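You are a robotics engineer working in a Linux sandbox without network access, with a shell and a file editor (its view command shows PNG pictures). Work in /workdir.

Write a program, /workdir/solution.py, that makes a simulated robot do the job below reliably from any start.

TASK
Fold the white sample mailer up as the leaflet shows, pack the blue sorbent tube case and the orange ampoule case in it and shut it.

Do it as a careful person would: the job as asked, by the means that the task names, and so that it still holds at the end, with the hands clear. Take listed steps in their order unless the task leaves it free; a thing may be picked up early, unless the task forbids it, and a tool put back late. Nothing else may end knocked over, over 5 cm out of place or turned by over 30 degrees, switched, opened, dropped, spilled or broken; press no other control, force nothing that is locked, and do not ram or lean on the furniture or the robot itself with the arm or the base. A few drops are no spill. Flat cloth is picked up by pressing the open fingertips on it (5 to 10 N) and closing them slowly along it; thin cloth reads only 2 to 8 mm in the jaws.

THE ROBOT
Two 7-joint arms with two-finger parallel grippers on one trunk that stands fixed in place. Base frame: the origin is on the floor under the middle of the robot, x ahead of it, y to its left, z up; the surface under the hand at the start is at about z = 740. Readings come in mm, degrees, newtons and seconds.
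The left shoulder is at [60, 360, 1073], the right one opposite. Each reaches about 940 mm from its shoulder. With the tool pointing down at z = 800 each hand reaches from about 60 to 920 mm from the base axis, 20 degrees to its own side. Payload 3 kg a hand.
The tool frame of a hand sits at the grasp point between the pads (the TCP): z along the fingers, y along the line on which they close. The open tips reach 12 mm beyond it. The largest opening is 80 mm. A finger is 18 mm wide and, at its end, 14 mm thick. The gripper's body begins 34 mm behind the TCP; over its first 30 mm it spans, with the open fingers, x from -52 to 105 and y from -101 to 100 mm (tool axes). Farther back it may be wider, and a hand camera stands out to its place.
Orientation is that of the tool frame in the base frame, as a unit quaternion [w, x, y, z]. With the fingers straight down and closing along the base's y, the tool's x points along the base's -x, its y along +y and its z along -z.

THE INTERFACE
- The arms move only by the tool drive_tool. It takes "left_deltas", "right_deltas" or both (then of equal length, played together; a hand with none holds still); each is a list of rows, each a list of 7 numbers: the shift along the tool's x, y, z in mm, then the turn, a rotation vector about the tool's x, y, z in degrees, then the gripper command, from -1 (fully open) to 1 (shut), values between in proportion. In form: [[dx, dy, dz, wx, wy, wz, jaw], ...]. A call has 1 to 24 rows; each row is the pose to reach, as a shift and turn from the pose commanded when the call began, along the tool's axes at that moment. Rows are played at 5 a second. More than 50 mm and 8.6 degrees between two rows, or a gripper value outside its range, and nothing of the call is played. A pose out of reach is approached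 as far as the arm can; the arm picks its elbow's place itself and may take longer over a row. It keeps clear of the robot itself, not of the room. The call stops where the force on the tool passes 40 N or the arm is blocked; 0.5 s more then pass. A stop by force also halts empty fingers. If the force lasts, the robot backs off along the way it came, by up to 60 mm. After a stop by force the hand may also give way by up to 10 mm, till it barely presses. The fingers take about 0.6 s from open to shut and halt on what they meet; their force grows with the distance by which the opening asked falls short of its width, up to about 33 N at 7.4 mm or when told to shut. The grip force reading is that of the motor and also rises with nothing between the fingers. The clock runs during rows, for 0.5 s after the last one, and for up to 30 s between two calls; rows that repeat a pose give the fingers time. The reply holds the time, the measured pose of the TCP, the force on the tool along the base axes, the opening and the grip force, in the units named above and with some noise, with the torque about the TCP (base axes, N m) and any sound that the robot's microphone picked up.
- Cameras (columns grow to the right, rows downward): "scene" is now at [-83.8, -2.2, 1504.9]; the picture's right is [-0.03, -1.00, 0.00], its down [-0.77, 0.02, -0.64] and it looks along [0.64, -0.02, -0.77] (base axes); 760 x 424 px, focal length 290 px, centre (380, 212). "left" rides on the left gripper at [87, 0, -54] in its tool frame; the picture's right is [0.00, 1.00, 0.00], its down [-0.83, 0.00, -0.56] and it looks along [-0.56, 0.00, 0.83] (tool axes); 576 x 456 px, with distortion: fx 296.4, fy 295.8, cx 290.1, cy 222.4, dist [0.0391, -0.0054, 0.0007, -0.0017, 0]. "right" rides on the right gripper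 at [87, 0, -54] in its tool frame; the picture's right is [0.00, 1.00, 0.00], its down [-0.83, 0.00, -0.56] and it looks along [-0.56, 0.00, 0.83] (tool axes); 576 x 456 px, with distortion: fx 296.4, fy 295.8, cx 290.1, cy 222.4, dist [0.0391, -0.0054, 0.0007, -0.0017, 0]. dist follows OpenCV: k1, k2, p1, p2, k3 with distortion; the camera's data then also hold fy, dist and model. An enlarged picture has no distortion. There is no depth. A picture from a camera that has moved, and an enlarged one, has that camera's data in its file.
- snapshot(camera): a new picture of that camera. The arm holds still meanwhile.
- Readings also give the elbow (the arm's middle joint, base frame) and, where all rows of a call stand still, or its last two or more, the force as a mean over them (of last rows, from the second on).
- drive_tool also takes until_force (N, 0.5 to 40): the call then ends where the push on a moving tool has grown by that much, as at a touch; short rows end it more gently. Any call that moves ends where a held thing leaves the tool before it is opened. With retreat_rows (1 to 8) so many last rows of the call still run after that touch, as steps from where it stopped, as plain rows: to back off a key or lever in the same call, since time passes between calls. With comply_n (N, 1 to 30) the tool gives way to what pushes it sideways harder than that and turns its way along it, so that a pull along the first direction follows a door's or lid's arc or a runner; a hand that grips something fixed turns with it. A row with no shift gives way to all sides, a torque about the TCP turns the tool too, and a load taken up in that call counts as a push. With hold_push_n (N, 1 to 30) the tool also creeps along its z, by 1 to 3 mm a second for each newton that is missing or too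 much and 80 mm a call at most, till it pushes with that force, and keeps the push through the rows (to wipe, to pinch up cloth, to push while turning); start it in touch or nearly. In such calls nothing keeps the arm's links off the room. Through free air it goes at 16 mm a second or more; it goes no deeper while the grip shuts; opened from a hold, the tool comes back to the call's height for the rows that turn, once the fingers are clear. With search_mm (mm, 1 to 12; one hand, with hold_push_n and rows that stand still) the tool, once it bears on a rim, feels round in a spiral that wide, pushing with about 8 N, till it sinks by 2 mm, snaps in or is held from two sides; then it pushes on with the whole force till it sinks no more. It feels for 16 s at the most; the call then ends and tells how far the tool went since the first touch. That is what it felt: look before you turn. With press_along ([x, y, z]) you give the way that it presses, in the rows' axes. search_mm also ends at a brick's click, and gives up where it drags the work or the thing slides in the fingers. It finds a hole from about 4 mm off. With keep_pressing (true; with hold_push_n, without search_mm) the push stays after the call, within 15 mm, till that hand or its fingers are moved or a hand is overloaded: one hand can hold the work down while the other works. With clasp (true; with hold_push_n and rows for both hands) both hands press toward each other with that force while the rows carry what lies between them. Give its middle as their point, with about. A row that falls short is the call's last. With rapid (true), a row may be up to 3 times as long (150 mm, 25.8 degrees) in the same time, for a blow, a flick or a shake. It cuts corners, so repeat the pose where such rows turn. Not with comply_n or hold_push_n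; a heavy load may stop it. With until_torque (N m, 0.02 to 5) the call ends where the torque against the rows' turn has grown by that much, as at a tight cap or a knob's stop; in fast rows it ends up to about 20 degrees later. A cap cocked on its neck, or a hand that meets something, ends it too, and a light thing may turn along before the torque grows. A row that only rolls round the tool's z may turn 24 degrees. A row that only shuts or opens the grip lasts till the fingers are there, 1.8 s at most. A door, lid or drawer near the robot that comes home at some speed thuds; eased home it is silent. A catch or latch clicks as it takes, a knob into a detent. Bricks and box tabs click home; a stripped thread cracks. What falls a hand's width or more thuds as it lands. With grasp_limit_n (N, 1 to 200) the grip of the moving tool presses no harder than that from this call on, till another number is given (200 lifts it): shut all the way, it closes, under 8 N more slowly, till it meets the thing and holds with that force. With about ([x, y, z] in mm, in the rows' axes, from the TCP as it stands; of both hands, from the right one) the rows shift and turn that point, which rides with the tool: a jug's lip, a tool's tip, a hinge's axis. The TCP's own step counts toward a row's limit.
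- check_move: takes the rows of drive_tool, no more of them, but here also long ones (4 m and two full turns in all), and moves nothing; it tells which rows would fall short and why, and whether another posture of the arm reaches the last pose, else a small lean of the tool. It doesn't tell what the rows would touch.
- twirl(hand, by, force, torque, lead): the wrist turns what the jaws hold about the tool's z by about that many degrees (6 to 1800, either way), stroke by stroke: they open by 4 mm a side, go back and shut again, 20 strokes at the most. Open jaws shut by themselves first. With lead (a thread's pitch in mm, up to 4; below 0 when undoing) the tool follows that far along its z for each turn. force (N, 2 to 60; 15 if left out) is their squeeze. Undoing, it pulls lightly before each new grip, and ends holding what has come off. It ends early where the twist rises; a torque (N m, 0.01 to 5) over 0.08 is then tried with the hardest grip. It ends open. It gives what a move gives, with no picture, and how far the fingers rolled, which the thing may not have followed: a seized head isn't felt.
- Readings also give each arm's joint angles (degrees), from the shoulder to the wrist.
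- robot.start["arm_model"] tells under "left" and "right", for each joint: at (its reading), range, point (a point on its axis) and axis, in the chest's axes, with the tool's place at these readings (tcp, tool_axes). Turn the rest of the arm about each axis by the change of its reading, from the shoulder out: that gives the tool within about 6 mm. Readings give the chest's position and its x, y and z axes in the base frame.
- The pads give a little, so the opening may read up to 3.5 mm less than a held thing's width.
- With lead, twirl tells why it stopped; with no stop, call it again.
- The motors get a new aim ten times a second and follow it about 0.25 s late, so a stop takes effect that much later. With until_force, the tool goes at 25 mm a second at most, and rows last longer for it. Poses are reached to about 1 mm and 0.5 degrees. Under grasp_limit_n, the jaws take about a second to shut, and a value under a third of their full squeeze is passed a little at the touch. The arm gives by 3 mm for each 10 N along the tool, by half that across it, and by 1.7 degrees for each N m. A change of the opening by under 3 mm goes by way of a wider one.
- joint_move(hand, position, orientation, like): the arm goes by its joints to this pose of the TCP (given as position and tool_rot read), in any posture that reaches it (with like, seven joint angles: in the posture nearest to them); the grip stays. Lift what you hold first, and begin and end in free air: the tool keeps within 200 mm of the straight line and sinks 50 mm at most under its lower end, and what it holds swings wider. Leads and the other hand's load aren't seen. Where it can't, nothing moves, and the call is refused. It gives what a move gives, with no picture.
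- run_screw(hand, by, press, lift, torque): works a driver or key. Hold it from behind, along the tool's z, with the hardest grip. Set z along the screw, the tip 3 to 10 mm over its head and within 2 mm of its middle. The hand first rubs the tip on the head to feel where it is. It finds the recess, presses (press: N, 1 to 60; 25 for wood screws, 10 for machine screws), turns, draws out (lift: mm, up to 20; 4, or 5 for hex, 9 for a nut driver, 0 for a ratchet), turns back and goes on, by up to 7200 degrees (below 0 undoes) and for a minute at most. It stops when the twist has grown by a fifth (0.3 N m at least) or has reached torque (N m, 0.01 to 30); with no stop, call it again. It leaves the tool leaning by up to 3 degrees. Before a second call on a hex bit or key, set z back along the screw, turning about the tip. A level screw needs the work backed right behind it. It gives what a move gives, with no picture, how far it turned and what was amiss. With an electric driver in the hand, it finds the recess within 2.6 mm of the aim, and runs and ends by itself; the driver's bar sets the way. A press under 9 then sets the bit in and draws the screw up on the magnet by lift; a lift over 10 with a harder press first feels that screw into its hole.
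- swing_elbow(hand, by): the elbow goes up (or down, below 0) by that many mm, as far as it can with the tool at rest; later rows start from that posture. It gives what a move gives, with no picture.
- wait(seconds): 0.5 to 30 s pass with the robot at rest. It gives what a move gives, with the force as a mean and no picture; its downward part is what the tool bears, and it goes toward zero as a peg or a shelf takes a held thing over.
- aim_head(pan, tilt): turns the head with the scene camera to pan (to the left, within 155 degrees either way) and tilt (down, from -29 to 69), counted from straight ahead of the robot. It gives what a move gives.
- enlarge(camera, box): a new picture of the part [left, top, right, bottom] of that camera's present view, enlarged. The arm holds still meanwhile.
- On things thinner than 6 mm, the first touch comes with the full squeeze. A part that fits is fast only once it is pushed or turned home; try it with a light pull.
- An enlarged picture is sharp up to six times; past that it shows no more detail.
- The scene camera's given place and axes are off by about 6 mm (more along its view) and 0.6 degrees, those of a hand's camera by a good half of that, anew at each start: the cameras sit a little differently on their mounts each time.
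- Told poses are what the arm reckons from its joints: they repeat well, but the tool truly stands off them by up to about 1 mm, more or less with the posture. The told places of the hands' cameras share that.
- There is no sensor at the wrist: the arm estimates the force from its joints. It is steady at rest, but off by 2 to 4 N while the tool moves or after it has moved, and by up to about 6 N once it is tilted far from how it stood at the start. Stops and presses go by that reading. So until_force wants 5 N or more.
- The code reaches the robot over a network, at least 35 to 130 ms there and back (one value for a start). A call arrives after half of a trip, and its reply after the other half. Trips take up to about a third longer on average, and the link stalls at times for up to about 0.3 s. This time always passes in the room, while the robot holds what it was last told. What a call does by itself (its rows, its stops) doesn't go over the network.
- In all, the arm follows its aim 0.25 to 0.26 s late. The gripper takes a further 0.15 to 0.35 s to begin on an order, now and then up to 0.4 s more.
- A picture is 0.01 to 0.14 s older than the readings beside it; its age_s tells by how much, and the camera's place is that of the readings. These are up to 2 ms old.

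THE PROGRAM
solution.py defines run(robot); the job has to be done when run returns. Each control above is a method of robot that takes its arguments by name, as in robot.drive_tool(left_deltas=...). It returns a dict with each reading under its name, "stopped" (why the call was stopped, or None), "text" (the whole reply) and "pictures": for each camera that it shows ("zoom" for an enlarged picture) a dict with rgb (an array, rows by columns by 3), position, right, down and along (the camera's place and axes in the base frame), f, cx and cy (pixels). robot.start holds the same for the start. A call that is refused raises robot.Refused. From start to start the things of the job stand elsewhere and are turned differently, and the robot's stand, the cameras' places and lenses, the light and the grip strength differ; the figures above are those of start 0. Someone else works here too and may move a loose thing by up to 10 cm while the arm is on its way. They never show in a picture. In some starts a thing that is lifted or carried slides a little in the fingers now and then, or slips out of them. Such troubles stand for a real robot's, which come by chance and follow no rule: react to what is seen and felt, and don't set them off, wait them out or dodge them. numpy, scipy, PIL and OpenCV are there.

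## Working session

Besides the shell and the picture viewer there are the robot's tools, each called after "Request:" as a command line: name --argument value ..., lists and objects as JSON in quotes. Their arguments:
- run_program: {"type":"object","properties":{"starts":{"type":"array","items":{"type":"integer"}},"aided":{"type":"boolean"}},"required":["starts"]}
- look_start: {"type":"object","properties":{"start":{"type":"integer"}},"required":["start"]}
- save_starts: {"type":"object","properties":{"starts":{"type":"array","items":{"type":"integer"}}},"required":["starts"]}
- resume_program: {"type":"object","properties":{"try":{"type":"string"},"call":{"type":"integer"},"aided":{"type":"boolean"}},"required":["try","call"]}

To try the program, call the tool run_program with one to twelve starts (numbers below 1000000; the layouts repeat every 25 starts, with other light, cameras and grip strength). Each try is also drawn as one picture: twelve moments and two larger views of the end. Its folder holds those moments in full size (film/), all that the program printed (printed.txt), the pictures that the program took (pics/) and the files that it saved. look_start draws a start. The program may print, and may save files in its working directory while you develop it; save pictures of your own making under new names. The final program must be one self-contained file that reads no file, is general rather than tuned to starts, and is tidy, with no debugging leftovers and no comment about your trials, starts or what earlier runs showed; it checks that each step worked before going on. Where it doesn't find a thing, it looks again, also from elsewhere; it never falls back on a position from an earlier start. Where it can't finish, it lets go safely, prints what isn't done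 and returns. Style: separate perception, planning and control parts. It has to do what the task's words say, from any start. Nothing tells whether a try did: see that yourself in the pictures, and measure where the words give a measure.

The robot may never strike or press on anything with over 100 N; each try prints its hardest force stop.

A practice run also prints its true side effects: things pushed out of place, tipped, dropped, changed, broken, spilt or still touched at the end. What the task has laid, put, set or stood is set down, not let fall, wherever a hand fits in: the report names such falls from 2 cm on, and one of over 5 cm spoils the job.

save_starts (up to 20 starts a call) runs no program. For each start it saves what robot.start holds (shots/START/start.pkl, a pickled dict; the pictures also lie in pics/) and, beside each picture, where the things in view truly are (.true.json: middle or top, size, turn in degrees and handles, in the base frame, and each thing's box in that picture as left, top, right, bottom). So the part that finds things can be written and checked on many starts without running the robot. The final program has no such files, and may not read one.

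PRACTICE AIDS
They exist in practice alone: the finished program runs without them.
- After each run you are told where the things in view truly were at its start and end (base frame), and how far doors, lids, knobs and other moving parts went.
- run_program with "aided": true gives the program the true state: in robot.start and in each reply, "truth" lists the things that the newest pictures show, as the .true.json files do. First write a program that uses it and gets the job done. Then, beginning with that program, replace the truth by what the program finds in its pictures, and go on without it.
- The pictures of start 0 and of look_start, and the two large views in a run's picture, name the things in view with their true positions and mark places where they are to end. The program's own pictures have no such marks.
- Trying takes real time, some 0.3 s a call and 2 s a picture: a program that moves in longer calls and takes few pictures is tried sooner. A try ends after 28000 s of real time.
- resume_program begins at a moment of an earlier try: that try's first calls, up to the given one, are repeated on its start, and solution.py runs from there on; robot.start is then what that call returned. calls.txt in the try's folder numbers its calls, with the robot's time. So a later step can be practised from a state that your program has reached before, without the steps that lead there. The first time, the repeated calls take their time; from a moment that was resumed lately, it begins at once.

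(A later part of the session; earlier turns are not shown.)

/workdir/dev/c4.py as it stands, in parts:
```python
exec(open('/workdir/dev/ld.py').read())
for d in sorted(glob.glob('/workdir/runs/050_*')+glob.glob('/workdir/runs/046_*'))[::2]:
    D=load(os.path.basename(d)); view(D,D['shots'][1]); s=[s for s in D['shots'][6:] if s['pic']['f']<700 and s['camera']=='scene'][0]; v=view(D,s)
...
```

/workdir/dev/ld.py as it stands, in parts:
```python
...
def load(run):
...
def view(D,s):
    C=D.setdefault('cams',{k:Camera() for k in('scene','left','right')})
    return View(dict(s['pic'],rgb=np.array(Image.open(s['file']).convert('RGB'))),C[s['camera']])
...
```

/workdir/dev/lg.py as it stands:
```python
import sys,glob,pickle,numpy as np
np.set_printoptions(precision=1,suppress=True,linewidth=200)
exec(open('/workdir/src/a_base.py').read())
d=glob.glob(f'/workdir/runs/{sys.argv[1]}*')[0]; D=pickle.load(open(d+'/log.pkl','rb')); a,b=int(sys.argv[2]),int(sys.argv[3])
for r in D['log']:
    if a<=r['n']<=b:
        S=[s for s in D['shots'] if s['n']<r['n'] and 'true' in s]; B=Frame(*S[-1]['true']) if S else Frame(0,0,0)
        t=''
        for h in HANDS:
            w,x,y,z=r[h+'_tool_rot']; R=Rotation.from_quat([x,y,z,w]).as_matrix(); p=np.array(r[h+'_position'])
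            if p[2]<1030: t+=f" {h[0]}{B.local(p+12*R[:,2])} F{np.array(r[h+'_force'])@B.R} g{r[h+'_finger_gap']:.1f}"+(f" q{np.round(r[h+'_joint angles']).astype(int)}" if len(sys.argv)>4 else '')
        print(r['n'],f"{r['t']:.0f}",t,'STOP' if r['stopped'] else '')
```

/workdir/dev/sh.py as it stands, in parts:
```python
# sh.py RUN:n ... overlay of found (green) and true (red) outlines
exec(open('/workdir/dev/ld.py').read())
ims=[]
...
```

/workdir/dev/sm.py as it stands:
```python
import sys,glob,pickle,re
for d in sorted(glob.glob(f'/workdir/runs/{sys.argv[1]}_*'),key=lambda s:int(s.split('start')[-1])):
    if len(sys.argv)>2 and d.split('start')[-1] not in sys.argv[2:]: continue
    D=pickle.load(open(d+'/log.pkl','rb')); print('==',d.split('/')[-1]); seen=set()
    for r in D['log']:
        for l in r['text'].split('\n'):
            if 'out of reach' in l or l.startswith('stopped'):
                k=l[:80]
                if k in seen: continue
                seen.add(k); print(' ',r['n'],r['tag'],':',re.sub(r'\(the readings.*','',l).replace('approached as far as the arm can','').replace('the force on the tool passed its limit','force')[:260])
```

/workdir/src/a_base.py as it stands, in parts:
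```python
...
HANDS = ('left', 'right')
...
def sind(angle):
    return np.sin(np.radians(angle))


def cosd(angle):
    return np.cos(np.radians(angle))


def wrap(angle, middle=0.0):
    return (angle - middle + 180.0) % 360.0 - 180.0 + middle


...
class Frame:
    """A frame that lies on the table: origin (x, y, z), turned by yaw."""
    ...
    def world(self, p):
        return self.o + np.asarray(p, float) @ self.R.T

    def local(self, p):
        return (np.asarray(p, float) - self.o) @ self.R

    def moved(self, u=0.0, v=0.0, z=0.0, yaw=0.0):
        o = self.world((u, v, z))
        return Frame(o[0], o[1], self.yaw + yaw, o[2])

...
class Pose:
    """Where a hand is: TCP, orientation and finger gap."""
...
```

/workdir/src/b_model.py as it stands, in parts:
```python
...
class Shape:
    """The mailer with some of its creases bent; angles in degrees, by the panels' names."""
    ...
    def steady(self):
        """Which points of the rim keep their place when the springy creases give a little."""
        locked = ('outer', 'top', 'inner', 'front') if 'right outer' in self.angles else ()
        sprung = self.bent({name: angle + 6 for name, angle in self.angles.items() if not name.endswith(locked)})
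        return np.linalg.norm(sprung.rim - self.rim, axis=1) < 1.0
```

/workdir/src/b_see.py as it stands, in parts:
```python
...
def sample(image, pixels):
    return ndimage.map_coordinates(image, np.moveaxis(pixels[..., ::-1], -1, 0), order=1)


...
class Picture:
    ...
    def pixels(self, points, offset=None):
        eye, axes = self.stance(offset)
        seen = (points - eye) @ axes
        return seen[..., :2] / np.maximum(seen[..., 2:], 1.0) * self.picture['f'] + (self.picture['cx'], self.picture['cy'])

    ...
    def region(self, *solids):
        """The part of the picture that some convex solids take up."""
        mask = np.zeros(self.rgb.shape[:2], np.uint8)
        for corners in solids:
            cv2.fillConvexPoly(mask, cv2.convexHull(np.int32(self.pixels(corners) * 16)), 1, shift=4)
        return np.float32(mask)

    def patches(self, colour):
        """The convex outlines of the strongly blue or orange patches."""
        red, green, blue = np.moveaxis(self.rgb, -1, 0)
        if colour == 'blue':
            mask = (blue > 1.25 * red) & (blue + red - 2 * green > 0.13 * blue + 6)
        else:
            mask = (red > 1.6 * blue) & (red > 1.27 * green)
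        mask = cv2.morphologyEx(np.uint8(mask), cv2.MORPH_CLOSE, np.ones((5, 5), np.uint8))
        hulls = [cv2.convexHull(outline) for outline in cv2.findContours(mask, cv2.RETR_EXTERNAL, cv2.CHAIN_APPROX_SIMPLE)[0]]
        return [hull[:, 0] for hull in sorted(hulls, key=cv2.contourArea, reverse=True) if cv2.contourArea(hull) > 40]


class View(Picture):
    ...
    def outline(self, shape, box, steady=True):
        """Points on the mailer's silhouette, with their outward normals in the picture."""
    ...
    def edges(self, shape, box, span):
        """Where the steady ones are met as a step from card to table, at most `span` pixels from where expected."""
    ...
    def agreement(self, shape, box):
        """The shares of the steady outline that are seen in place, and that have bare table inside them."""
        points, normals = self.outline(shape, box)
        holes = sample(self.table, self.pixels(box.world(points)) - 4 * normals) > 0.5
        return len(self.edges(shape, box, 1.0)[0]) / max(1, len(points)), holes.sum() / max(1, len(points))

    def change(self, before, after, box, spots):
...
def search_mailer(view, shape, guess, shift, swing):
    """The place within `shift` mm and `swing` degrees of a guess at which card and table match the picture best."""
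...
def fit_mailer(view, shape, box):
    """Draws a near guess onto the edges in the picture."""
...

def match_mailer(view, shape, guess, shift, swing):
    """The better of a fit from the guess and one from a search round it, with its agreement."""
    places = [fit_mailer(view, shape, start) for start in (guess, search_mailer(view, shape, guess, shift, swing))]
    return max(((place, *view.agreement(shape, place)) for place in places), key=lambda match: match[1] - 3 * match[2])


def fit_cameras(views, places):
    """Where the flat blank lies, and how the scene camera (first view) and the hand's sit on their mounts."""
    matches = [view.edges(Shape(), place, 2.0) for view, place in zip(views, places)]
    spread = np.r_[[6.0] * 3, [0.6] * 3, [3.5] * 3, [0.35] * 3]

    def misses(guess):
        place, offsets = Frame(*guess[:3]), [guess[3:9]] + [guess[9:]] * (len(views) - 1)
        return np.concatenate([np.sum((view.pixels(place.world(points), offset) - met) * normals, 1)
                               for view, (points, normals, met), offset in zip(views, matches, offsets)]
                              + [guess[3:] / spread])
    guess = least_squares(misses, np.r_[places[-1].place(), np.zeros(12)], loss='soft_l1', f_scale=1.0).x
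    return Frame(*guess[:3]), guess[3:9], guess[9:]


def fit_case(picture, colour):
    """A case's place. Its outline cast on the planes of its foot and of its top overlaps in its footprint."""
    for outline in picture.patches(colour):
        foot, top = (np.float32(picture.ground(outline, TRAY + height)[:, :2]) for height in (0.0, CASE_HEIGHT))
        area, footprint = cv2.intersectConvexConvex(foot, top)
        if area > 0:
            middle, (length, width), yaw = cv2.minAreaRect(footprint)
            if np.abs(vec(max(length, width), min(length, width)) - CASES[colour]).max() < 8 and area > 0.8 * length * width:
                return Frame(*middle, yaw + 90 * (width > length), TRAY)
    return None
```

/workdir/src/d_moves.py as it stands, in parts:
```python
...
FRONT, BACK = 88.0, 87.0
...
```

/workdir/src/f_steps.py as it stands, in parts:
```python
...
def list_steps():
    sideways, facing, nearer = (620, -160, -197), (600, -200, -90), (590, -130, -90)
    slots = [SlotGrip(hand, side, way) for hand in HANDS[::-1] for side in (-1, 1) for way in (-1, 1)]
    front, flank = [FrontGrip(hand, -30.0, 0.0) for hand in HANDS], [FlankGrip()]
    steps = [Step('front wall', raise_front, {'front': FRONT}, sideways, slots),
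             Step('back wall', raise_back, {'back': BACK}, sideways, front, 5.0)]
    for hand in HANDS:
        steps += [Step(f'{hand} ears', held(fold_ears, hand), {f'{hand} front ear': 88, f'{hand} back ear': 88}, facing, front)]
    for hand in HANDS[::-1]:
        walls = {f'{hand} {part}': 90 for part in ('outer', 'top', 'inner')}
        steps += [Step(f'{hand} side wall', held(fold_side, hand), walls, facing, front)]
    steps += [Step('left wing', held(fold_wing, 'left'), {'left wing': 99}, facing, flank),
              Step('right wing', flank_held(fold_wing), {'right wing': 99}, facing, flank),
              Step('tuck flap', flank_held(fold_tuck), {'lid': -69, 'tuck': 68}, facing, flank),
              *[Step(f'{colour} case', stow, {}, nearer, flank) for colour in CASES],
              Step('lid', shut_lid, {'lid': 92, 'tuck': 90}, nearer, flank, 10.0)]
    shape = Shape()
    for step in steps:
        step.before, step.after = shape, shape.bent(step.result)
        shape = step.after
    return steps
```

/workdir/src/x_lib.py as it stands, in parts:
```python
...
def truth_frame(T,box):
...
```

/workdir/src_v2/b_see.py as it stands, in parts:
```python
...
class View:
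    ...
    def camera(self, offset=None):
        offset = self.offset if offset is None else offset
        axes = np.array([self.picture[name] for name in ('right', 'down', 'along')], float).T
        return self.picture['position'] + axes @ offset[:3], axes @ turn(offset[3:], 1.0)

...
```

View /workdir/v.png

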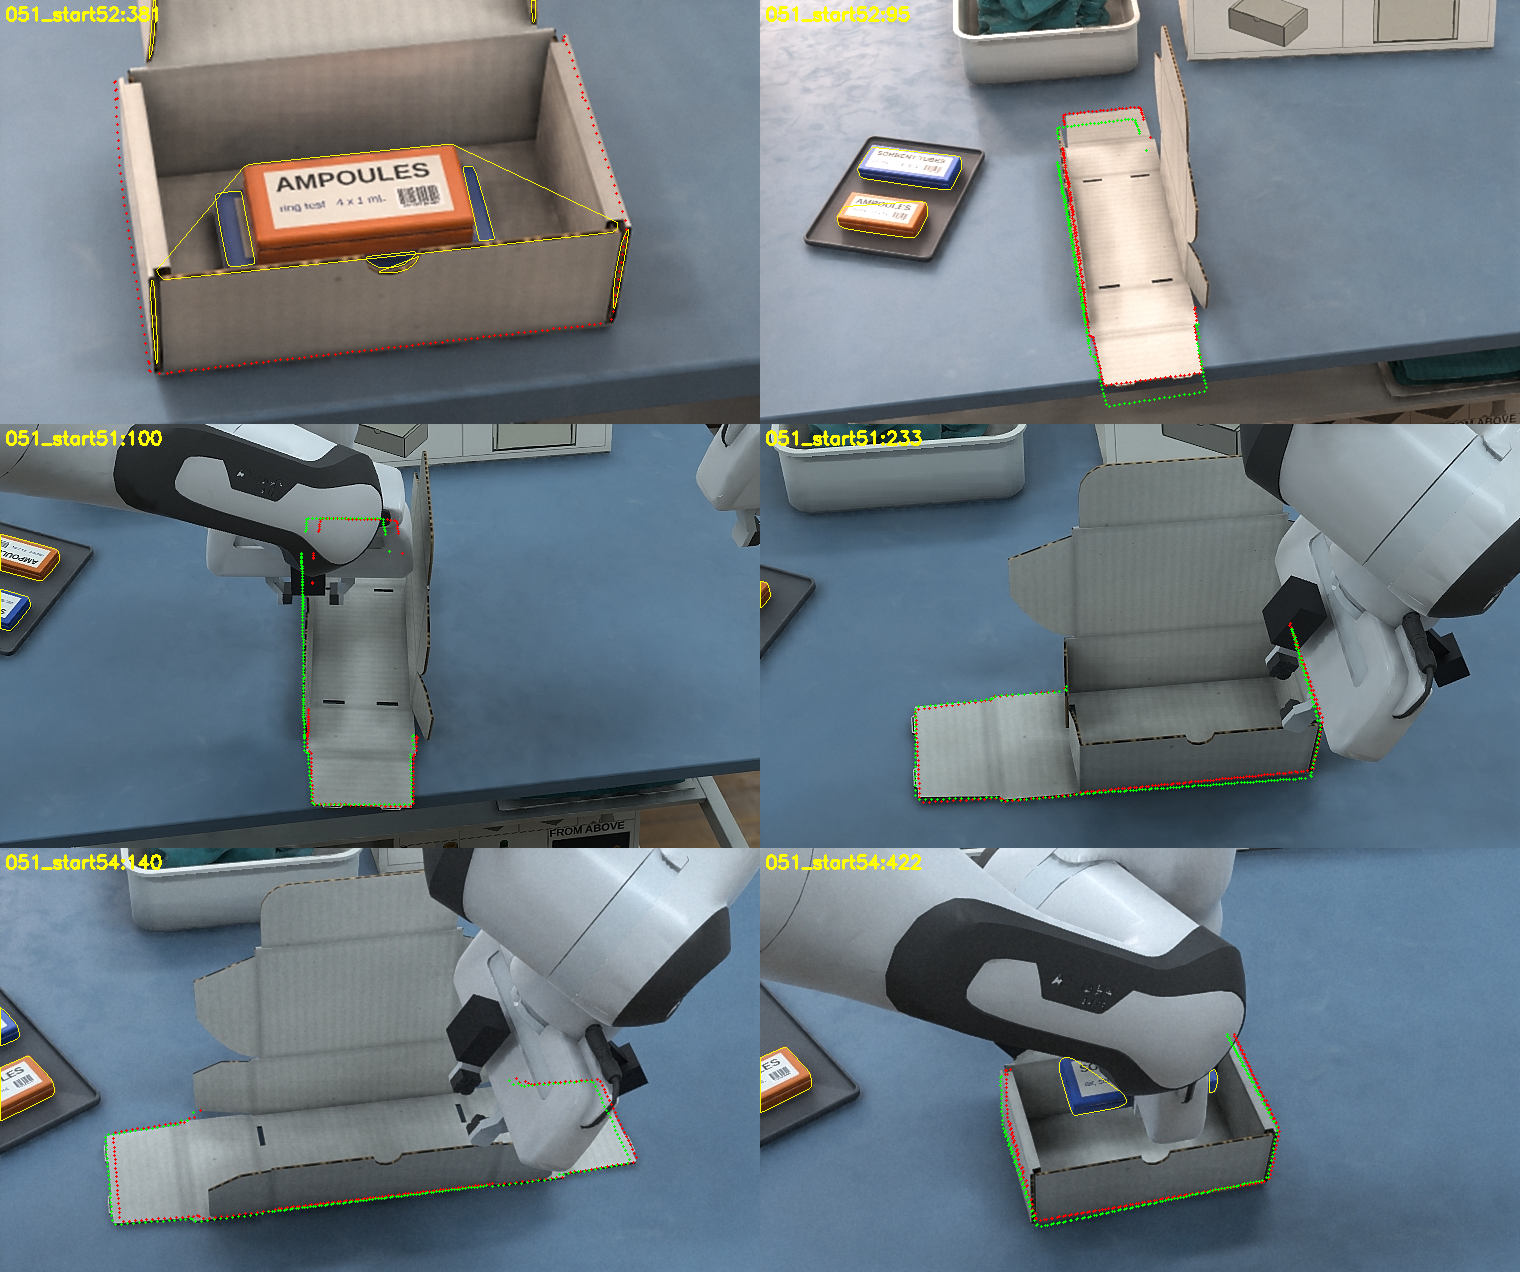

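```bash
cd /workdir && cat > dev/ca.py <<'E'
exec(open('/workdir/dev/ld.py').read())
E=lambda b,T:np.r_[T.local(b.o)[:2],wrap(b.yaw-T.yaw)]
def cal(d):
    D=load(os.path.basename(d)); S=D['shots']; view(D,S[1]); k=[i for i,s in enumerate(S) if s['camera']=='right'][:3]; sc=S[k[-1]+1]
    T=truth_frame(sc['truth'],Frame(0,0,0)); V=[view(D,s) for s in [sc]+[S[i] for i in k]]
    P=[fit_mailer(v,Shape(),search_mailer(v,Shape(),T,36,6)) for v in V]
    box,o1,o2=fit_cameras(V,P); n=[len(v.edges(Shape(),p,2.0)[0]) for v,p in zip(V,P)]
    D['cams']['scene'].offset=o1; D['cams']['right'].offset=o2
    ag=[round(v.agreement(Shape(),box)[0],2) for v in V]
    return f"{d[-11:]} cal{E(box,T)} hand "+''.join(str(E(p,T)) for p in P[1:])+f" n{n} {ag} off{o2}"
from multiprocessing import Pool
with Pool(8) as p: print('\n'.join(p.map(cal,sorted(glob.glob('/workdir/runs/046_*')+glob.glob('/workdir/runs/05[01]_*')))).replace('  ',' ').replace('[ ','['))
E
nproc; python3 dev/ca.py
```

```text
2
/046_start0 cal[0.9 -1.3 -0.2] hand [1.5 -6.8 -0.6][6.1 -0.7 -0.6][0.5 4.5 -0.7] n[322, 311, 282, 315] [0.94, 0.94, 0.89, 0.95] off[3.7 3.2 0.6 -0.2 -0. -0.4]
/046_start1 cal[0.4 -0.2 0. ] hand [-2.  2.6 -0.2][-1.3 -3.  0. ][1.2 -3.4 -0.3] n[312, 298, 295, 292] [0.94, 0.99, 0.95, 0.93] off[-3.5 1.7 3.7 0.  0.1 -0.2]
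046_start11 cal[-1.3 -0.1 -0.2] hand [-2.3 2.9 0.1][-3.9 -1.2 0.2][0.1 -2.9 0.1] n[227, 279, 300, 292] [0.82, 0.9, 0.9, 0.88] off[1.1 -1.3 -2.8 0.2 -0.  0.3]
046_start13 cal[0.3 0.2 -0.1] hand [2.1 -1.  0.3][-0.7 1.3 -0. ][1.5 0.8 0.2] n[289, 266, 258, 272] [0.88, 0.88, 0.83, 0.84] off[1.1 0.6 3.4 0.1 -0.1 0.2]
046_start16 cal[1. -0.6 0.2] hand [7.5 1.2 0.3][-4.2 3.4 -0.3][1. -0.1 0.5] n[334, 190, 191, 225] [0.99, 0.95, 0.9, 0.99] off[3.  0.5 -5.3 -0.3 -0.2 -0.1]
/046_start2 cal[-0.6 -0.4 0.1] hand [-2.9 -2.5 -0.3][2.6 -1.6 0.2][-1.5 0.4 -0.3] n[220, 237, 246, 292] [0.75, 0.91, 0.91, 0.89] off[-2.7 -0.6 3.2 0.  0.2 -0.1]
046_start21 cal[1.2 -0.6 0.2] hand [0.9 -0.8 0.3][1.6 -1.4 0.2][1.6 -0.2 0.3] n[331, 305, 297, 328] [0.98, 0.99, 0.98, 0.99] off[0.9 0.4 1.7 0.2 -0.2 0. ]
046_start24 cal[-0.8 1.4 0.5] hand [-4. -0.8 0.3][0.8 -2.  0.4][2.3 3. 0.2] n[215, 283, 328, 329] [0.8, 0.93, 0.99, 0.99] off[-2.3 1.9 2. -0.2 0.4 -0. ]
/046_start3 cal[1.7 1.5 -0.3] hand [5. 6.2 0.2][1.1 4.3 -0.2][3. -0.9 -0.2] n[266, 163, 154, 127] [0.83, 0.65, 0.62, 0.61] off[-2.8 -1.7 5.1 0.1 0.2 0. ]
/046_start6 cal[0.6 -1.3 0.2] hand [6.3 -4.9 0. ][4.5 2.6 0. ][-2.  1.4 0.2] n[311, 278, 273, 242] [0.95, 0.92, 0.91, 0.82] off[4.3 0.6 3.7 0.  0.2 -0.2]
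/046_start7 cal[0.6 1.4 -0.3] hand [1.6 -3.4 -0.3][5.3 2. -0.3][0.4 6.4 -0.3] n[272, 276, 260, 257] [0.83, 0.83, 0.83, 0.77] off[-0.1 2.4 2.4 -0.3 0.1 -0. ]
/046_start9 cal[0.3 0.1 0.3] hand [-3.6 -0.5 -0.1][0.5 -1.9 -0.1][3.7 -0.3 0.2] n[219, 288, 253, 280] [0.89, 0.9, 0.84, 0.84] off[-2.2 1.3 3.1 0.1 -0. -0.3]
050_start18 cal[0.1 0.3 0.4] hand [-2.4 -1.5 0.3][1.7 -2.3 0.3][2.9 1.6 0.3] n[275, 303, 320, 292] [0.82, 0.97, 0.98, 0.94] off[2.2 2.3 -0.5 -0.1 -0.1 -0.1]
/050_start2 cal[-0.1 -0.6 0.1] hand [1.2 -2.7 0.1][2.6 -1.6 0.2][-1.4 0.5 -0.3] n[232, 248, 238, 283] [0.82, 0.9, 0.91, 0.89] off[-2.3 -0.4 3.3 -0.  0.2 -0.1]
050_start31 cal[-1.1 0.  0.3] hand [2.1 0.8 0.3][-1.3 2.4 0.4][-3.2 -0.6 0.4] n[303, 300, 275, 300] [0.93, 0.92, 0.89, 0.91] off[1.4 -1.5 1.6 0.1 0.1 0.1]
050_start63 cal[-1.2 0. -0.2] hand [-1.8 -5.1 -0.2][3.8 -0.6 -0.2][0.2 5.1 -0.2] n[281, 300, 254, 276] [0.88, 0.91, 0.82, 0.84] off[1.5 3.9 3.3 -0.1 -0.1 0. ]
/050_start7 cal[0.6 1.4 -0.3] hand [1.5 -3.7 -0.3][5.3 2.2 -0.3][0.6 6.4 -0.3] n[270, 276, 265, 237] [0.83, 0.84, 0.83, 0.72] off[-0.3 2.2 2.6 -0.4 0.1 -0. ]
051_start50 cal[-0. -0.3 0. ] hand [-3.3 -0.3 -0.3][-0.1 -2.6 -0.3][2. -0.6 -0.3] n[324, 319, 284, 320] [0.95, 0.97, 0.9, 0.95] off[-1.1 0.5 -1.3 -0.2 -0.1 -0.4]
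051_start51 cal[0.3 -0.2 -0.2] hand [-2.2 -8.4 -0.5][8.3 -3.1 -0.4][3.3 7.5 -0.5] n[224, 298, 313, 303] [0.91, 0.98, 0.95, 0.9] off[5.1 2.9 2.  0.  0.4 -0.2]
051_start52 cal[-0.  1.1 0.1] hand [1.1 4.3 -0.1][-4.5 5.4 -0.4][-1. -0.9 0.2] n[250, 235, 178, 253] [0.93, 0.83, 0.84, 0.89] off[3.2 3.3 -3.1 0.1 -0.2 -0.1]
051_start53 cal[0.2 -0.1 0.3] hand [0. 2.6 0.4][-2.6 0.  0.5][-0. -3.1 0.5] n[268, 250, 243, 253] [0.83, 0.77, 0.74, 0.76] off[-2.8 -2.1 -1.6 -0.1 0.1 0.1]
051_start54 cal[0.5 -1.3 0.5] hand [-1.7 3.3 0.3][-4. -3.3 0.5][2.2 -6.6 0.6] n[199, 296, 304, 320] [0.75, 0.95, 0.94, 0.98] off[-4.5 -1.9 2.1 0.1 -0.1 -0.1]
051_start55 cal[0.4 -0.6 0.3] hand [-1.1 -3.3 -0.2][3.7 -1.2 0.5][1.9 0.5 0.6] n[318, 291, 232, 230] [0.95, 0.97, 0.87, 0.89] off[2.  0.6 4.4 -0.1 -0.1 -0.1]
051_start57 cal[-1.6 1.2 -0.3] hand [0.7 3.6 -0.3][-4.3 3.7 -0.4][-4.1 -0.9 -0.3] n[280, 277, 267, 244] [0.84, 0.84, 0.86, 0.79] off[1.6 -0.1 -0.2 0.3 0.1 -0. ]
051_start58 cal[1.2 0.5 0.2] hand [0.4 3.4 -0.1][-1.2 -0.2 0. ][2. -1.8 0.1] n[159, 266, 257, 271] [0.61, 0.84, 0.82, 0.82] off[-2.9 -1.5 2.3 0.  0.1 -0.2]
```

```bash
cd /workdir && head -22 runs/051_start54/notes.txt | cut -c1-130; python3 dev/sh.py 051_start54:18 051_start54:24 051_start54:37 051_start54:55 051_start53:258 051_start58:32; python3 - <<'E'
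exec(open('/workdir/dev/ld.py').read())
for r in '50 51 52 53 54 55 57 58'.split(): D=load('051_start'+r); print(r,np.round(D['offset'],2).tolist())
E
```

```text
[7] mailer moved [ 7.1 -3.4  0.6] err [21.2 -0.5  0.8] agree [0.52, 0.02]
[18] cal moved [-13.8  -4.    0.3] err [ 0.3 -1.2  0.6] agree [0.52, 0.02]
[19] mailer moved [-1.1  1.  -0.2] err [-0.8 -0.2  0.4] agree [0.81, 0.01]
[21] case blue [769.3 169.6 119.9] err [-7.1  1. ] -0.1
[22] case orange [695.7 127.2 119.9] err [-6.1 -0.2] -0.1
[22] shift right [ 623. -328.  -75.] [ 620. -180. -190.]
[24] glance moved [-3.6 -0.9 -0.4] err [-4.4 -1.1 -0. ] agree [0.6, 0.01]
[33] match 16 [0.12, 0.37]
[34] match 130 [0.24, 0.36]
[35] match 16 [0.15, 0.37]
[37] mailer moved [ 30.3 -13.5  79. ] err [-3.8 -3.   0.1] agree [0.78, 0.01]
[38] shift right [ 593. -161. -111.] [ 620. -180. -190.]
[40] glance moved [ 3.3 -0.2  0.2] err [-0.6 -3.3  0.4] agree [0.58, 0.01]
[49] mailer moved [ 0.6 -3.2  0.1] err [ 0.8 -3.6 -0. ] agree [0.7, 0.01]
[52] glance moved [ 2.2 -0.6  0.3] err [ 2.9 -4.4  0.4] agree [0.58, 0.01]
[55] glance moved [ 0.5 -0.5  0.2] err [ 3.5 -4.8  0.6] agree [0.47, 0.01]
[76] mailer moved [-4.   4.9 -0.5] err [ 0.7 -2.  -0.1] agree [0.72, 0.0]
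[77] change 0.92
[77] t=155 front wall ok  F23 
[78] mailer moved [-0.3  0.  -0.1] err [ 0.4 -2.  -0.1] agree [0.71, 0.0]
[81] glance moved [ 0.8  0.4 -0. ] err [ 1.2 -1.8 -0.1] agree [0.67, 0.0]
[84] glance moved [-0.8 -0.2  0. ] err [ 0.7 -2.2 -0. ] agree [0.63, 0.0]
051_start54:18 18  agree at truth [0.77, 0.01] {}
051_start54:24 24 front wall agree at truth [0.52, 0.01] {}
051_start54:37 37 front wall agree at truth [0.53, 0.01] {}
051_start54:55 55 front wall agree at truth [0.35, 0.01] {}
051_start53:258 258 left side wall agree at truth [0.37, 0.0] {}
051_start58:32 32 front wall agree at truth [0.74, 0.01] {}
50 [-3.24, 3.9, -4.85, 0.15, 0.28, 0.36]
51 [-4.63, 2.84, -0.05, -0.35, 0.18, -0.13]
52 [5.39, 1.07, 7.68, -0.06, 0.47, 0.18]
53 [-0.59, 2.24, -1.54, -0.04, -0.2, 0.34]
54 [-6.53, 5.15, 6.34, -0.02, -0.36, 0.0]
55 [-2.05, -3.25, 6.04, 0.01, -0.38, -0.16]
57 [1.85, -5.57, -0.76, -0.35, 0.21, 0.17]
58 [-2.33, 8.79, 4.53, -0.21, 0.35, 0.65]
```

View /workdir/v.png

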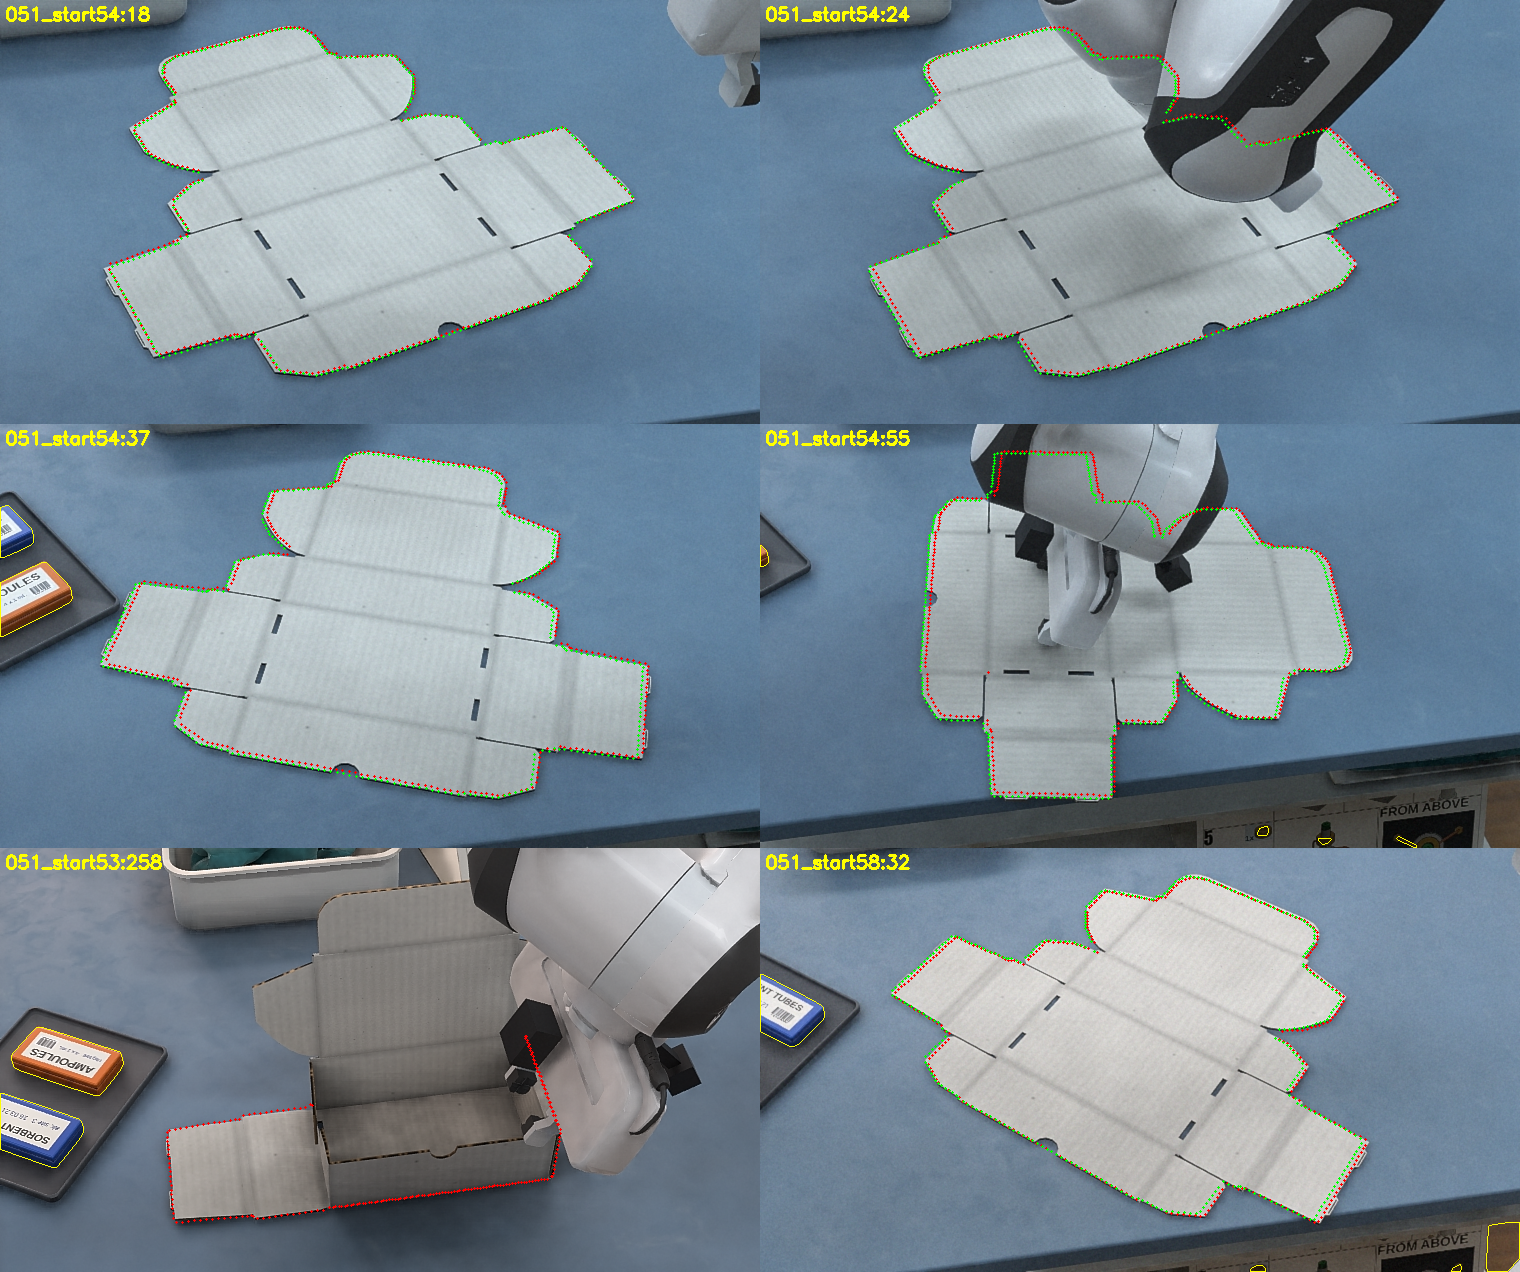

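```bash
cd /workdir && cat > dev/tm.py <<'E'
exec(open('/workdir/dev/ld.py').read())
from collections import defaultdict
A=defaultdict(list)
for d in sorted(glob.glob('/workdir/runs/051_*')):
    D=load(os.path.basename(d)); prev=None; k=0; last=None
    for s in D['shots']:
        if 'true' not in s: continue
        T=Frame(*s['true']); r=s['reply']; up=all(r[h+'_position'][2]>1030 for h in HANDS); gap=min(r[h+'_finger_gap'] for h in HANDS); low=min(r[h+'_position'][2] for h in HANDS)
        kind='rest' if up else 'held' if gap<12 or low<770 or (s['tag']=='lid' and low<815) else 'hover'
        if prev is not None:
            P,pf=prev; m=np.r_[P.local(T.o)[:2],wrap(T.yaw-P.yaw)]; shifted=np.abs(np.array(s['guess'])-pf).max()>1
            if shifted: G=Frame(*s['guess']); m=np.r_[G.local(T.o)[:2],wrap(T.yaw-G.yaw)]; kind='shift'
            A[(s['tag'],kind)].append(m)
        prev=(T,np.array(s['found']))
for k,v in A.items():
    v=np.array(v); v=v[np.abs(v).max(1)>0.6] if k[1]=='rest' else v
    if len(v): print(k,len(v),'med',np.median(np.abs(v),0),'max',np.abs(v).max(0), np.round(v[:,:2]).astype(int).tolist() if k[1]=='shift' else '')
E
python3 dev/tm.py
```

```text
('front wall', 'rest') 9 med [1.4 1.4 0.2] max [1.9 2.  0.3] 
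('front wall', 'hover') 19 med [0.  0.1 0.1] max [0.3 0.5 0.1] 
('front wall', 'shift') 10 med [0.5 1.  0.2] max [28.1  9.2 78.9] [[1, 1], [0, -1], [0, 2], [1, 1], [28, -9], [0, 0], [0, 0], [1, 1], [1, 0], [0, -1]]
('front wall', 'held') 9 med [0. 0. 0.] max [0.1 0.1 0. ] 
('back wall', 'rest') 10 med [0.6 2.2 0.6] max [1.4 4.  1. ] 
('back wall', 'hover') 10 med [0.1 0.1 0. ] max [0.4 0.2 0.1] 
('back wall', 'held') 10 med [0.7 0.5 0. ] max [1.1 1.  0.1] 
('left ears', 'rest') 2 med [0.7 0.5 0. ] max [1.1 1.  0. ] 
('left ears', 'hover') 19 med [0. 0. 0.] max [0.4 0.2 0.3] 
('left ears', 'shift') 10 med [1.9 0.9 0. ] max [26.1  8.2  0.5] [[0, 1], [-1, 1], [-26, 1], [-4, 0], [-5, 1], [1, 0], [-2, 0], [2, 0], [2, -1], [-6, 8]]
('left ears', 'held') 9 med [0.4 1.  0.1] max [0.9 2.  0.5] 
('right ears', 'rest') 1 med [0.9 0.8 0. ] max [0.9 0.8 0. ] 
('right ears', 'hover') 8 med [0.2 0.1 0. ] max [0.3 0.3 0.2] 
('right ears', 'held') 8 med [0.3 0.2 0.2] max [0.6 3.  0.5] 
('right side wall', 'rest') 3 med [0.7 1.  0.1] max [0.9 1.1 0.3] 
('right side wall', 'hover') 7 med [0.1 0.1 0. ] max [0.3 0.2 0.1] 
('right side wall', 'held') 7 med [0.3 0.8 0.2] max [0.7 3.2 0.6] 
('left side wall', 'rest') 2 med [0.1 0.9 0.2] max [0.1 1.  0.5] 
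('left side wall', 'hover') 6 med [0. 0. 0.] max [0.1 0.1 0. ] 
('left side wall', 'held') 6 med [0.2 1.4 0.2] max [1.4 4.  1.8] 
('left wing', 'rest') 4 med [0.5 0.9 0. ] max [1.  1.  0.2] 
('left wing', 'hover') 6 med [0.1 0.  0. ] max [0.2 0.1 0.1] 
('left wing', 'held') 6 med [0.5 1.5 0.1] max [1.3 3.5 1.9] 
('right wing', 'rest') 3 med [0.2 1.  0. ] max [1.2 1.  0.5] 
('right wing', 'hover') 6 med [0.2 0.  0.1] max [0.3 0.2 0.2] 
('right wing', 'held') 6 med [1.  0.3 0.2] max [2.  1.  0.5] 
('tuck flap', 'hover') 6 med [0.2 0.1 0. ] max [0.3 0.2 0.1] 
('tuck flap', 'held') 6 med [0.8 0.1 0.1] max [2.  0.8 0.2] 
('blue case', 'hover') 5 med [0.1 0.1 0. ] max [0.1 0.2 0.1] 
('orange case', 'rest') 6 med [0.4 2.8 0.3] max [208.4   4.    4.1] 
('orange case', 'hover') 6 med [0.1 0.  0. ] max [0.1 0.2 0.1] 
('lid', 'rest') 5 med [4.4 4.1 2.9] max [4.7 4.2 3. ] 
('lid', 'hover') 4 med [0.2 0.2 0.1] max [0.4 0.2 0.1] 
('lid', 'held') 4 med [0.1 0.  0. ] max [0.5 0.  0.1] 
('', 'shift') 7 med [10.   4.6  0.2] max [14.1 19.7  0.8] [[-11, -7], [-11, 13], [-6, -4], [-14, -3], [-8, 5], [10, -1], [-2, -20]]
('orange case', 'shift') 1 med [0.4 1.7 0. ] max [0.4 1.7 0. ] [[0, 2]]
```

```bash
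cd /workdir && python3 - <<'E'
def sub(f,a,b):
    s=open(f).read(); assert s.count(a)==1,(f,a,s.count(a)); open(f,'w').write(s.replace(a,b))
f='src/b_see.py'; s=open(f).read()
i=s.index('def match_mailer('); j=s.index('def fit_case(')
s=s[:i]+'''def match_mailer(view, shape, guess, shift, swing):
    """A fit from the guess, unless one from a search round it is clearly better; with its agreement."""
    near, far = [(place, *view.agreement(shape, place)) for place in (
        fit_mailer(view, shape, guess), fit_mailer(view, shape, search_mailer(view, shape, guess, shift, swing)))]
    return far if far[1] - 5 * far[2] > near[1] - 5 * near[2] + 0.04 else near


def fit_cameras(views, guess):
    """Finds where the flat blank lies, and how the scene camera (first view) and the hand's sit on their mounts."""
    flat, spread = Shape(), np.r_[6.0, 6.0, 14.0, [0.6] * 3, 3.5, 3.5, 7.0, [0.35] * 3]
    places = [fit_mailer(view, flat, search_mailer(view, flat, guess, 36, 6)) for view in views]
    state = np.r_[places[-1].place(), np.zeros(12)]
    for span in (5.0, 4.0, 2.5):
        matches = [view.edges(flat, place, span) for view, place in zip(views, places)]

        def misses(state):
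            place, offsets = Frame(*state[:3]), [state[3:9]] + [state[9:]] * (len(views) - 1)
            return np.concatenate([np.sum((view.pixels(place.world(points), offset) - met) * normals, 1)
                                   for view, (points, normals, met), offset in zip(views, matches, offsets)]
                                  + [state[3:] / spread])
        state = least_squares(misses, state, loss='soft_l1', f_scale=1.0).x
        places, views[0].camera.offset, views[1].camera.offset = [Frame(*state[:3])] * len(views), state[3:9], state[9:]
    return places[0]


'''+s[j:]
s=s.replace("mask = (red > 1.6 * blue) & (red > 1.27 * green)","mask = (red > 1.8 * blue) & (red > 1.38 * green)")
s=s.replace('''        return len(self.edges(shape, box, 1.0)[0]) / max(1, len(points)), holes.sum() / max(1, len(points))
''','''        return len(self.edges(shape, box, 1.0)[0]) / max(1, len(points)), holes.sum() / max(1, len(points))
''')
open(f,'w').write(s)
sub('src/b_model.py',"locked = ('outer', 'top', 'inner', 'front') if 'right outer' in self.angles else ()","locked = ('outer', 'top', 'inner', 'front')")
sub('src/f_steps.py',"{'front': FRONT}","{'front': 83}")
sub('src/f_steps.py',"{'back': BACK}","{'back': 81}")
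sub('src/f_steps.py',"walls = {f'{hand} {part}': 90 for part in ('outer', 'top', 'inner')}","walls = {'front': FRONT, 'back': 85, **{f'{hand} {part}': 90 for part in ('outer', 'top', 'inner')}}")
sub('src/f_steps.py',"{'lid': -69, 'tuck': 68}","{'lid': -64, 'tuck': 65}")
sub('src/f_steps.py',"{'lid': 92, 'tuck': 90}","{'back': 87, 'lid': 94, 'tuck': 85}")
E
cat >> dev/ld.py <<'E'
def calib(D):
    S=D['shots']; view(D,S[1]); k=[i for i,s in enumerate(S) if s['camera']=='right'][:3]; sc=S[k[-1]+1]
    T=truth_frame(sc['truth'],Frame(0,0,0)); V=[view(D,s) for s in [sc]+[S[i] for i in k]]
    box=fit_cameras(V,T.moved(5,5)); return T,box,[round(v.agreement(Shape(),box)[0],2) for v in V]
STEPS=list_steps()
def shape_for(s):
    keys=lambda a:{k for k,v in a.items()}
    for st in STEPS:
        for sh in (st.before,st.after):
            if keys(sh.angles)==keys(s['angles']) and abs(sh.angles.get('lid',0)-s['angles'].get('lid',0))<20: return sh
E
cat > dev/ev.py <<'E'
exec(open('/workdir/dev/ld.py').read())
E=lambda b,T:np.r_[T.local(b.o)[:2],wrap(b.yaw-T.yaw)]
def ev(d):
    D=load(os.path.basename(d)); T,box,ag=calib(D); out=[]; rng=np.random.default_rng(1); last=None
    for s in D['shots'][6:]:
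        if 'true' not in s or not s['tag'] or min(s['reply'][h+'_position'][2] for h in HANDS)<1030: continue
        T1=Frame(*s['true']); sh=shape_for(s); key=(id(sh),tuple(np.round(T1.place()/8)))
        if key==last: continue
        last=key; v=view(D,s); b,a,h=match_mailer(v,sh,T1.moved(*rng.uniform(-4,4,2),0,rng.uniform(-1,1)),16,6); out.append((s['n'],s['tag'],E(b,T1),a,h))
    e=np.array([o[2] for o in out])
    return f"{d[-11:]} cal{E(box,T)} {ag} z{D['cams']['scene'].offset[2]:.0f} n{len(e)} max{np.abs(e).max(0)} seen>={min(o[3] for o in out):.2f} holes<={max(o[4] for o in out):.2f} "+' | '.join(f'{n} {t} {e} {a:.2f} {h:.2f}' for n,t,e,a,h in out if np.abs(e*(1,1,2)).max()>2.6 or a<0.4 or h>0.03)[:400]
from multiprocessing import Pool
with Pool(2) as p: print('\n'.join(p.map(ev,[d for a in sys.argv[1:] for d in sorted(glob.glob(f'/workdir/runs/{a}*'))])).replace('  ',' ').replace('[ ','['))
E
time python3 dev/ev.py 051 046
```

```text
051_start50 cal[0.1 -0.4 0.1] [0.94, 0.96, 0.9, 0.96] z-6 n13 max[0.9 1.5 0.5] seen>=0.59 holes<=0.01 
051_start51 cal[0.3 -0.2 -0.2] [0.95, 0.99, 0.95, 0.91] z6 n14 max[0.6 0.4 0.7] seen>=0.56 holes<=0.01 
051_start52 cal[-0.2 0.4 0.1] [0.97, 0.94, 0.88, 0.91] z13 n15 max[2.2 1. 0.2] seen>=0.82 holes<=0.01 
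051_start53 cal[0.1 -0.  0.2] [0.86, 0.76, 0.74, 0.76] z-1 n9 max[0.8 1.7 0.6] seen>=0.62 holes<=0.01 
051_start54 cal[-0.1 -0.9 0.2] [0.97, 0.97, 0.94, 0.99] z18 n15 max[1.5 2. 0.4] seen>=0.41 holes<=0.01 
051_start55 cal[-0. -0.  0.1] [0.98, 0.99, 0.9, 0.94] z8 n14 max[0.6 1.2 0.3] seen>=0.53 holes<=0.01 
051_start57 cal[-1.6 1.2 -0.3] [0.84, 0.84, 0.86, 0.79] z-1 n13 max[2.4 2.2 0.3] seen>=0.56 holes<=0.01 
051_start58 cal[0.9 0.3 0.2] [0.86, 0.85, 0.83, 0.83] z17 n8 max[0.9 0.7 0.3] seen>=0.63 holes<=0.01 
/046_start0 cal[0.9 -1.3 -0.2] [0.95, 0.94, 0.89, 0.95] z6 n5 max[2.2 1.2 0.2] seen>=0.58 holes<=0.01 
/046_start1 cal[0.3 0.1 0. ] [0.94, 0.99, 0.95, 0.94] z6 n5 max[0.6 1.4 0.3] seen>=0.52 holes<=0.01 
046_start11 cal[-1.3 -0.1 -0.1] [0.91, 0.9, 0.9, 0.88] z1 n1 max[1.1 0.4 0.1] seen>=0.90 holes<=0.01 
046_start13 cal[-0.5 0.4 -0.1] [0.9, 0.91, 0.84, 0.85] z3 n5 max[0.5 1. 0.2] seen>=0.67 holes<=0.01 
046_start16 cal[0.8 -0.7 0.3] [0.99, 0.96, 0.89, 0.98] z-0 n5 max[1.2 0.6 0.4] seen>=0.72 holes<=0.01 
/046_start2 cal[-0.4 0.1 0. ] [0.98, 0.92, 0.94, 0.91] z14 n5 max[1.2 1. 0.2] seen>=0.84 holes<=0.01 
046_start21 cal[1.3 -0.6 0.2] [0.98, 0.99, 0.97, 0.99] z7 n4 max[0.6 0.9 0.2] seen>=0.60 holes<=0.01 
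046_start24 cal[-1.  1.4 0.2] [0.97, 0.93, 0.99, 0.99] z6 n6 max[1.5 2.5 0.2] seen>=0.56 holes<=0.01 
/046_start3 cal[-0.6 0.5 -0.4] [0.84, 0.8, 0.76, 0.74] z10 n6 max[0.8 1. 0.7] seen>=0.69 holes<=0.01 
/046_start6 cal[-0.5 -0.7 0.1] [0.92, 0.93, 0.92, 0.92] z-9 n13 max[0.8 1.4 0.3] seen>=0.68 holes<=0.01 
/046_start7 cal[0.6 1.4 -0.3] [0.83, 0.83, 0.83, 0.77] z-1 n12 max[1.5 1.9 0.4] seen>=0.72 holes<=0.01 
/046_start9 cal[0.1 -0.2 0.1] [0.93, 0.9, 0.84, 0.84] z3 n14 max[0.9 1.1 0.4] seen>=0.58 holes<=0.02 
real	0m14.926s
user	0m28.203s
sys	0m0.200s
```

```bash
cd /workdir && cat > dev/gl.py <<'E'
exec(open('/workdir/dev/ld.py').read())
def pose(r,h):
    w,x,y,z=r[h+'_tool_rot']; return Pose(r[h+'_position'],Rotation.from_quat([x,y,z,w]).as_matrix(),r[h+'_finger_gap'])
def ev(d):
    D=load(os.path.basename(d)); calib(D); out=[]; rng=np.random.default_rng(1)
    for s in D['shots'][6:]:
        if 'true' not in s or not s['tag'] or min(s['reply'][h+'_position'][2] for h in HANDS)>1030: continue
        T=Frame(*s['true']); sh=shape_for(s); v=view(D,s); hid=ndimage.maximum_filter(v.region(*[pose(s['reply'],h).points() for h in HANDS]),15); row=[]
        for dist in (2.5,12,25,50):
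            a=rng.uniform(0,360); B=T.moved(dist*cosd(a),dist*sind(a),0,rng.uniform(-.5,.5)); p,n=v.outline(sh,B); px=v.pixels(B.world(p))-8*n
            row+=[(sample(v.table,px)>.5).mean(),(sample(v.table*(1-hid),px)>.5).mean(),len(v.edges(sh,B,4.0)[0])/len(p)]
        out.append(row)
    return out
from multiprocessing import Pool
with Pool(2) as p: A=np.vstack([o for o in p.map(ev,[d for a in sys.argv[1:] for d in sorted(glob.glob(f'/workdir/runs/{a}*'))]) if o])
np.set_printoptions(precision=3); print(len(A))
for q in (0,5,25,50,95,99,100): print(q,np.percentile(A,q,0))
E
python3 dev/gl.py 051 046; python3 dev/sm.py 051 57 58 53 55| cut -c1-250; python3 dev/lg.py 051_start57 338 356 q
```

```text
359
0 [0.    0.    0.153 0.    0.    0.    0.    0.    0.    0.    0.    0.   ]
5 [0.    0.    0.354 0.011 0.01  0.007 0.071 0.011 0.    0.011 0.    0.   ]
25 [0.    0.    0.464 0.093 0.083 0.082 0.211 0.202 0.005 0.168 0.162 0.   ]
50 [0.005 0.005 0.611 0.199 0.161 0.151 0.344 0.328 0.024 0.308 0.301 0.03 ]
95 [0.015 0.015 0.84  0.518 0.452 0.419 0.727 0.718 0.237 0.782 0.773 0.221]
99 [0.023 0.019 0.894 0.606 0.566 0.49  0.758 0.752 0.34  0.798 0.788 0.329]
100 [0.029 0.025 0.989 0.655 0.64  0.552 0.759 0.759 0.531 0.802 0.802 0.647]
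== 051_start53
  73 back wall : stopped in row 5 (left hand): force at 40 N 
== 051_start55
  71 back wall : stopped in row 2 (left hand): force at 40 N 
== 051_start57
  356 blue case : stopped in row 2 (left hand): the force on the tool changed by as much as was asked; the commanded pose now lies on the row's line, as far along as the tool got
== 051_start58
  57 front wall : stopped in row 4 (right hand): force at 40 N 
  223 right ears : right hand out of reach, : row 3 (row 3: joint 5, 6 at its end (1 is at the shoulder); short by 5.0 mm and 0.0 degrees)
  224 right ears : right hand out of reach, : row 1 (row 1: joint 5, 6 at its end (1 is at the shoulder); short by 40.0 mm and 6.0 degrees)
  227 right ears : right hand out of reach, : row 2 (row 2: joint 5, 6 at its end (1 is at the shoulder); short by 39.0 mm and 7.0 degrees)
338 717  l[-89.6 -30.6  42.2] F[-2.9 -1.9  6.1] g9.4 q[ 38  42   3 104 -52  22  87] r[ 35.  158.7 139.9] F[1.5 1.1 0.7] g2.2 q[ -2  44  17  81  -8  57 -75] 
339 718  l[-89.5 -30.1  42.2] F[-2.1  0.   4.9] g9.4 q[ 38  42   3 104 -52  22  87] r[ 35.1 158.8 138.9] F[ 0.7 -0.3  0.2] g40.3 q[ -2  44  17  81  -8  57 -75] 
340 720  l[-89.4 -30.   42.3] F[-2.1  0.4  4.8] g9.4 q[ 38  42   3 104 -52  22  87] r[ 35.1 159.  199.2] F[ 1.8  1.6 -2. ] g40.3 q[ -3  40  18  79  -7  63 -76] 
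341 721  l[-89.9 -30.1  42.3] F[-1.6  0.5  1.2] g9.4 q[ 38  42   3 104 -52  22  87] r[ 34.8 159.1 199.5] F[ 1.7  1.7 -1.9] g40.3 q[ -3  40  18  79  -7  63 -76] 
342 722  l[-90.  -30.2  42.3] F[-2.2  1.3  0.1] g30.2 q[ 38  42   3 104 -52  22  87] r[ 34.8 159.1 199.4] F[ 1.6  1.7 -1.7] g40.3 q[ -3  40  18  79  -7  63 -76] 
343 724  l[-90.7 -29.9 101.7] F[-2.6  0.7  1.7] g30.2 q[ 36  35   6 107 -48  26  81] r[ 34.9 159.2 199.3] F[ 2.   1.5 -1.8] g40.3 q[ -3  40  18  79  -7  63 -76] 
344 728  l[-90.  -30.2 101.9] F[-1.4  2.2  2.3] g30.2 q[ 36  35   6 107 -48  26  81] 
345 732  
353 737  l[-274.8  242.6   85.4] F[-2.7  0.3  0.9] g79.6 q[ 13  66  11  52 -16  49 -76] 
355 739  l[-275.6  242.4   40.1] F[-0.1  0.5  0.5] g65.9 q[ 13  73  11  47 -16  48 -77] 
356 740  l[-275.8  242.2   30.9] F[-0.7  2.8  1.3] g65.9 q[ 13  74  11  45 -15  49 -77] STOP
```

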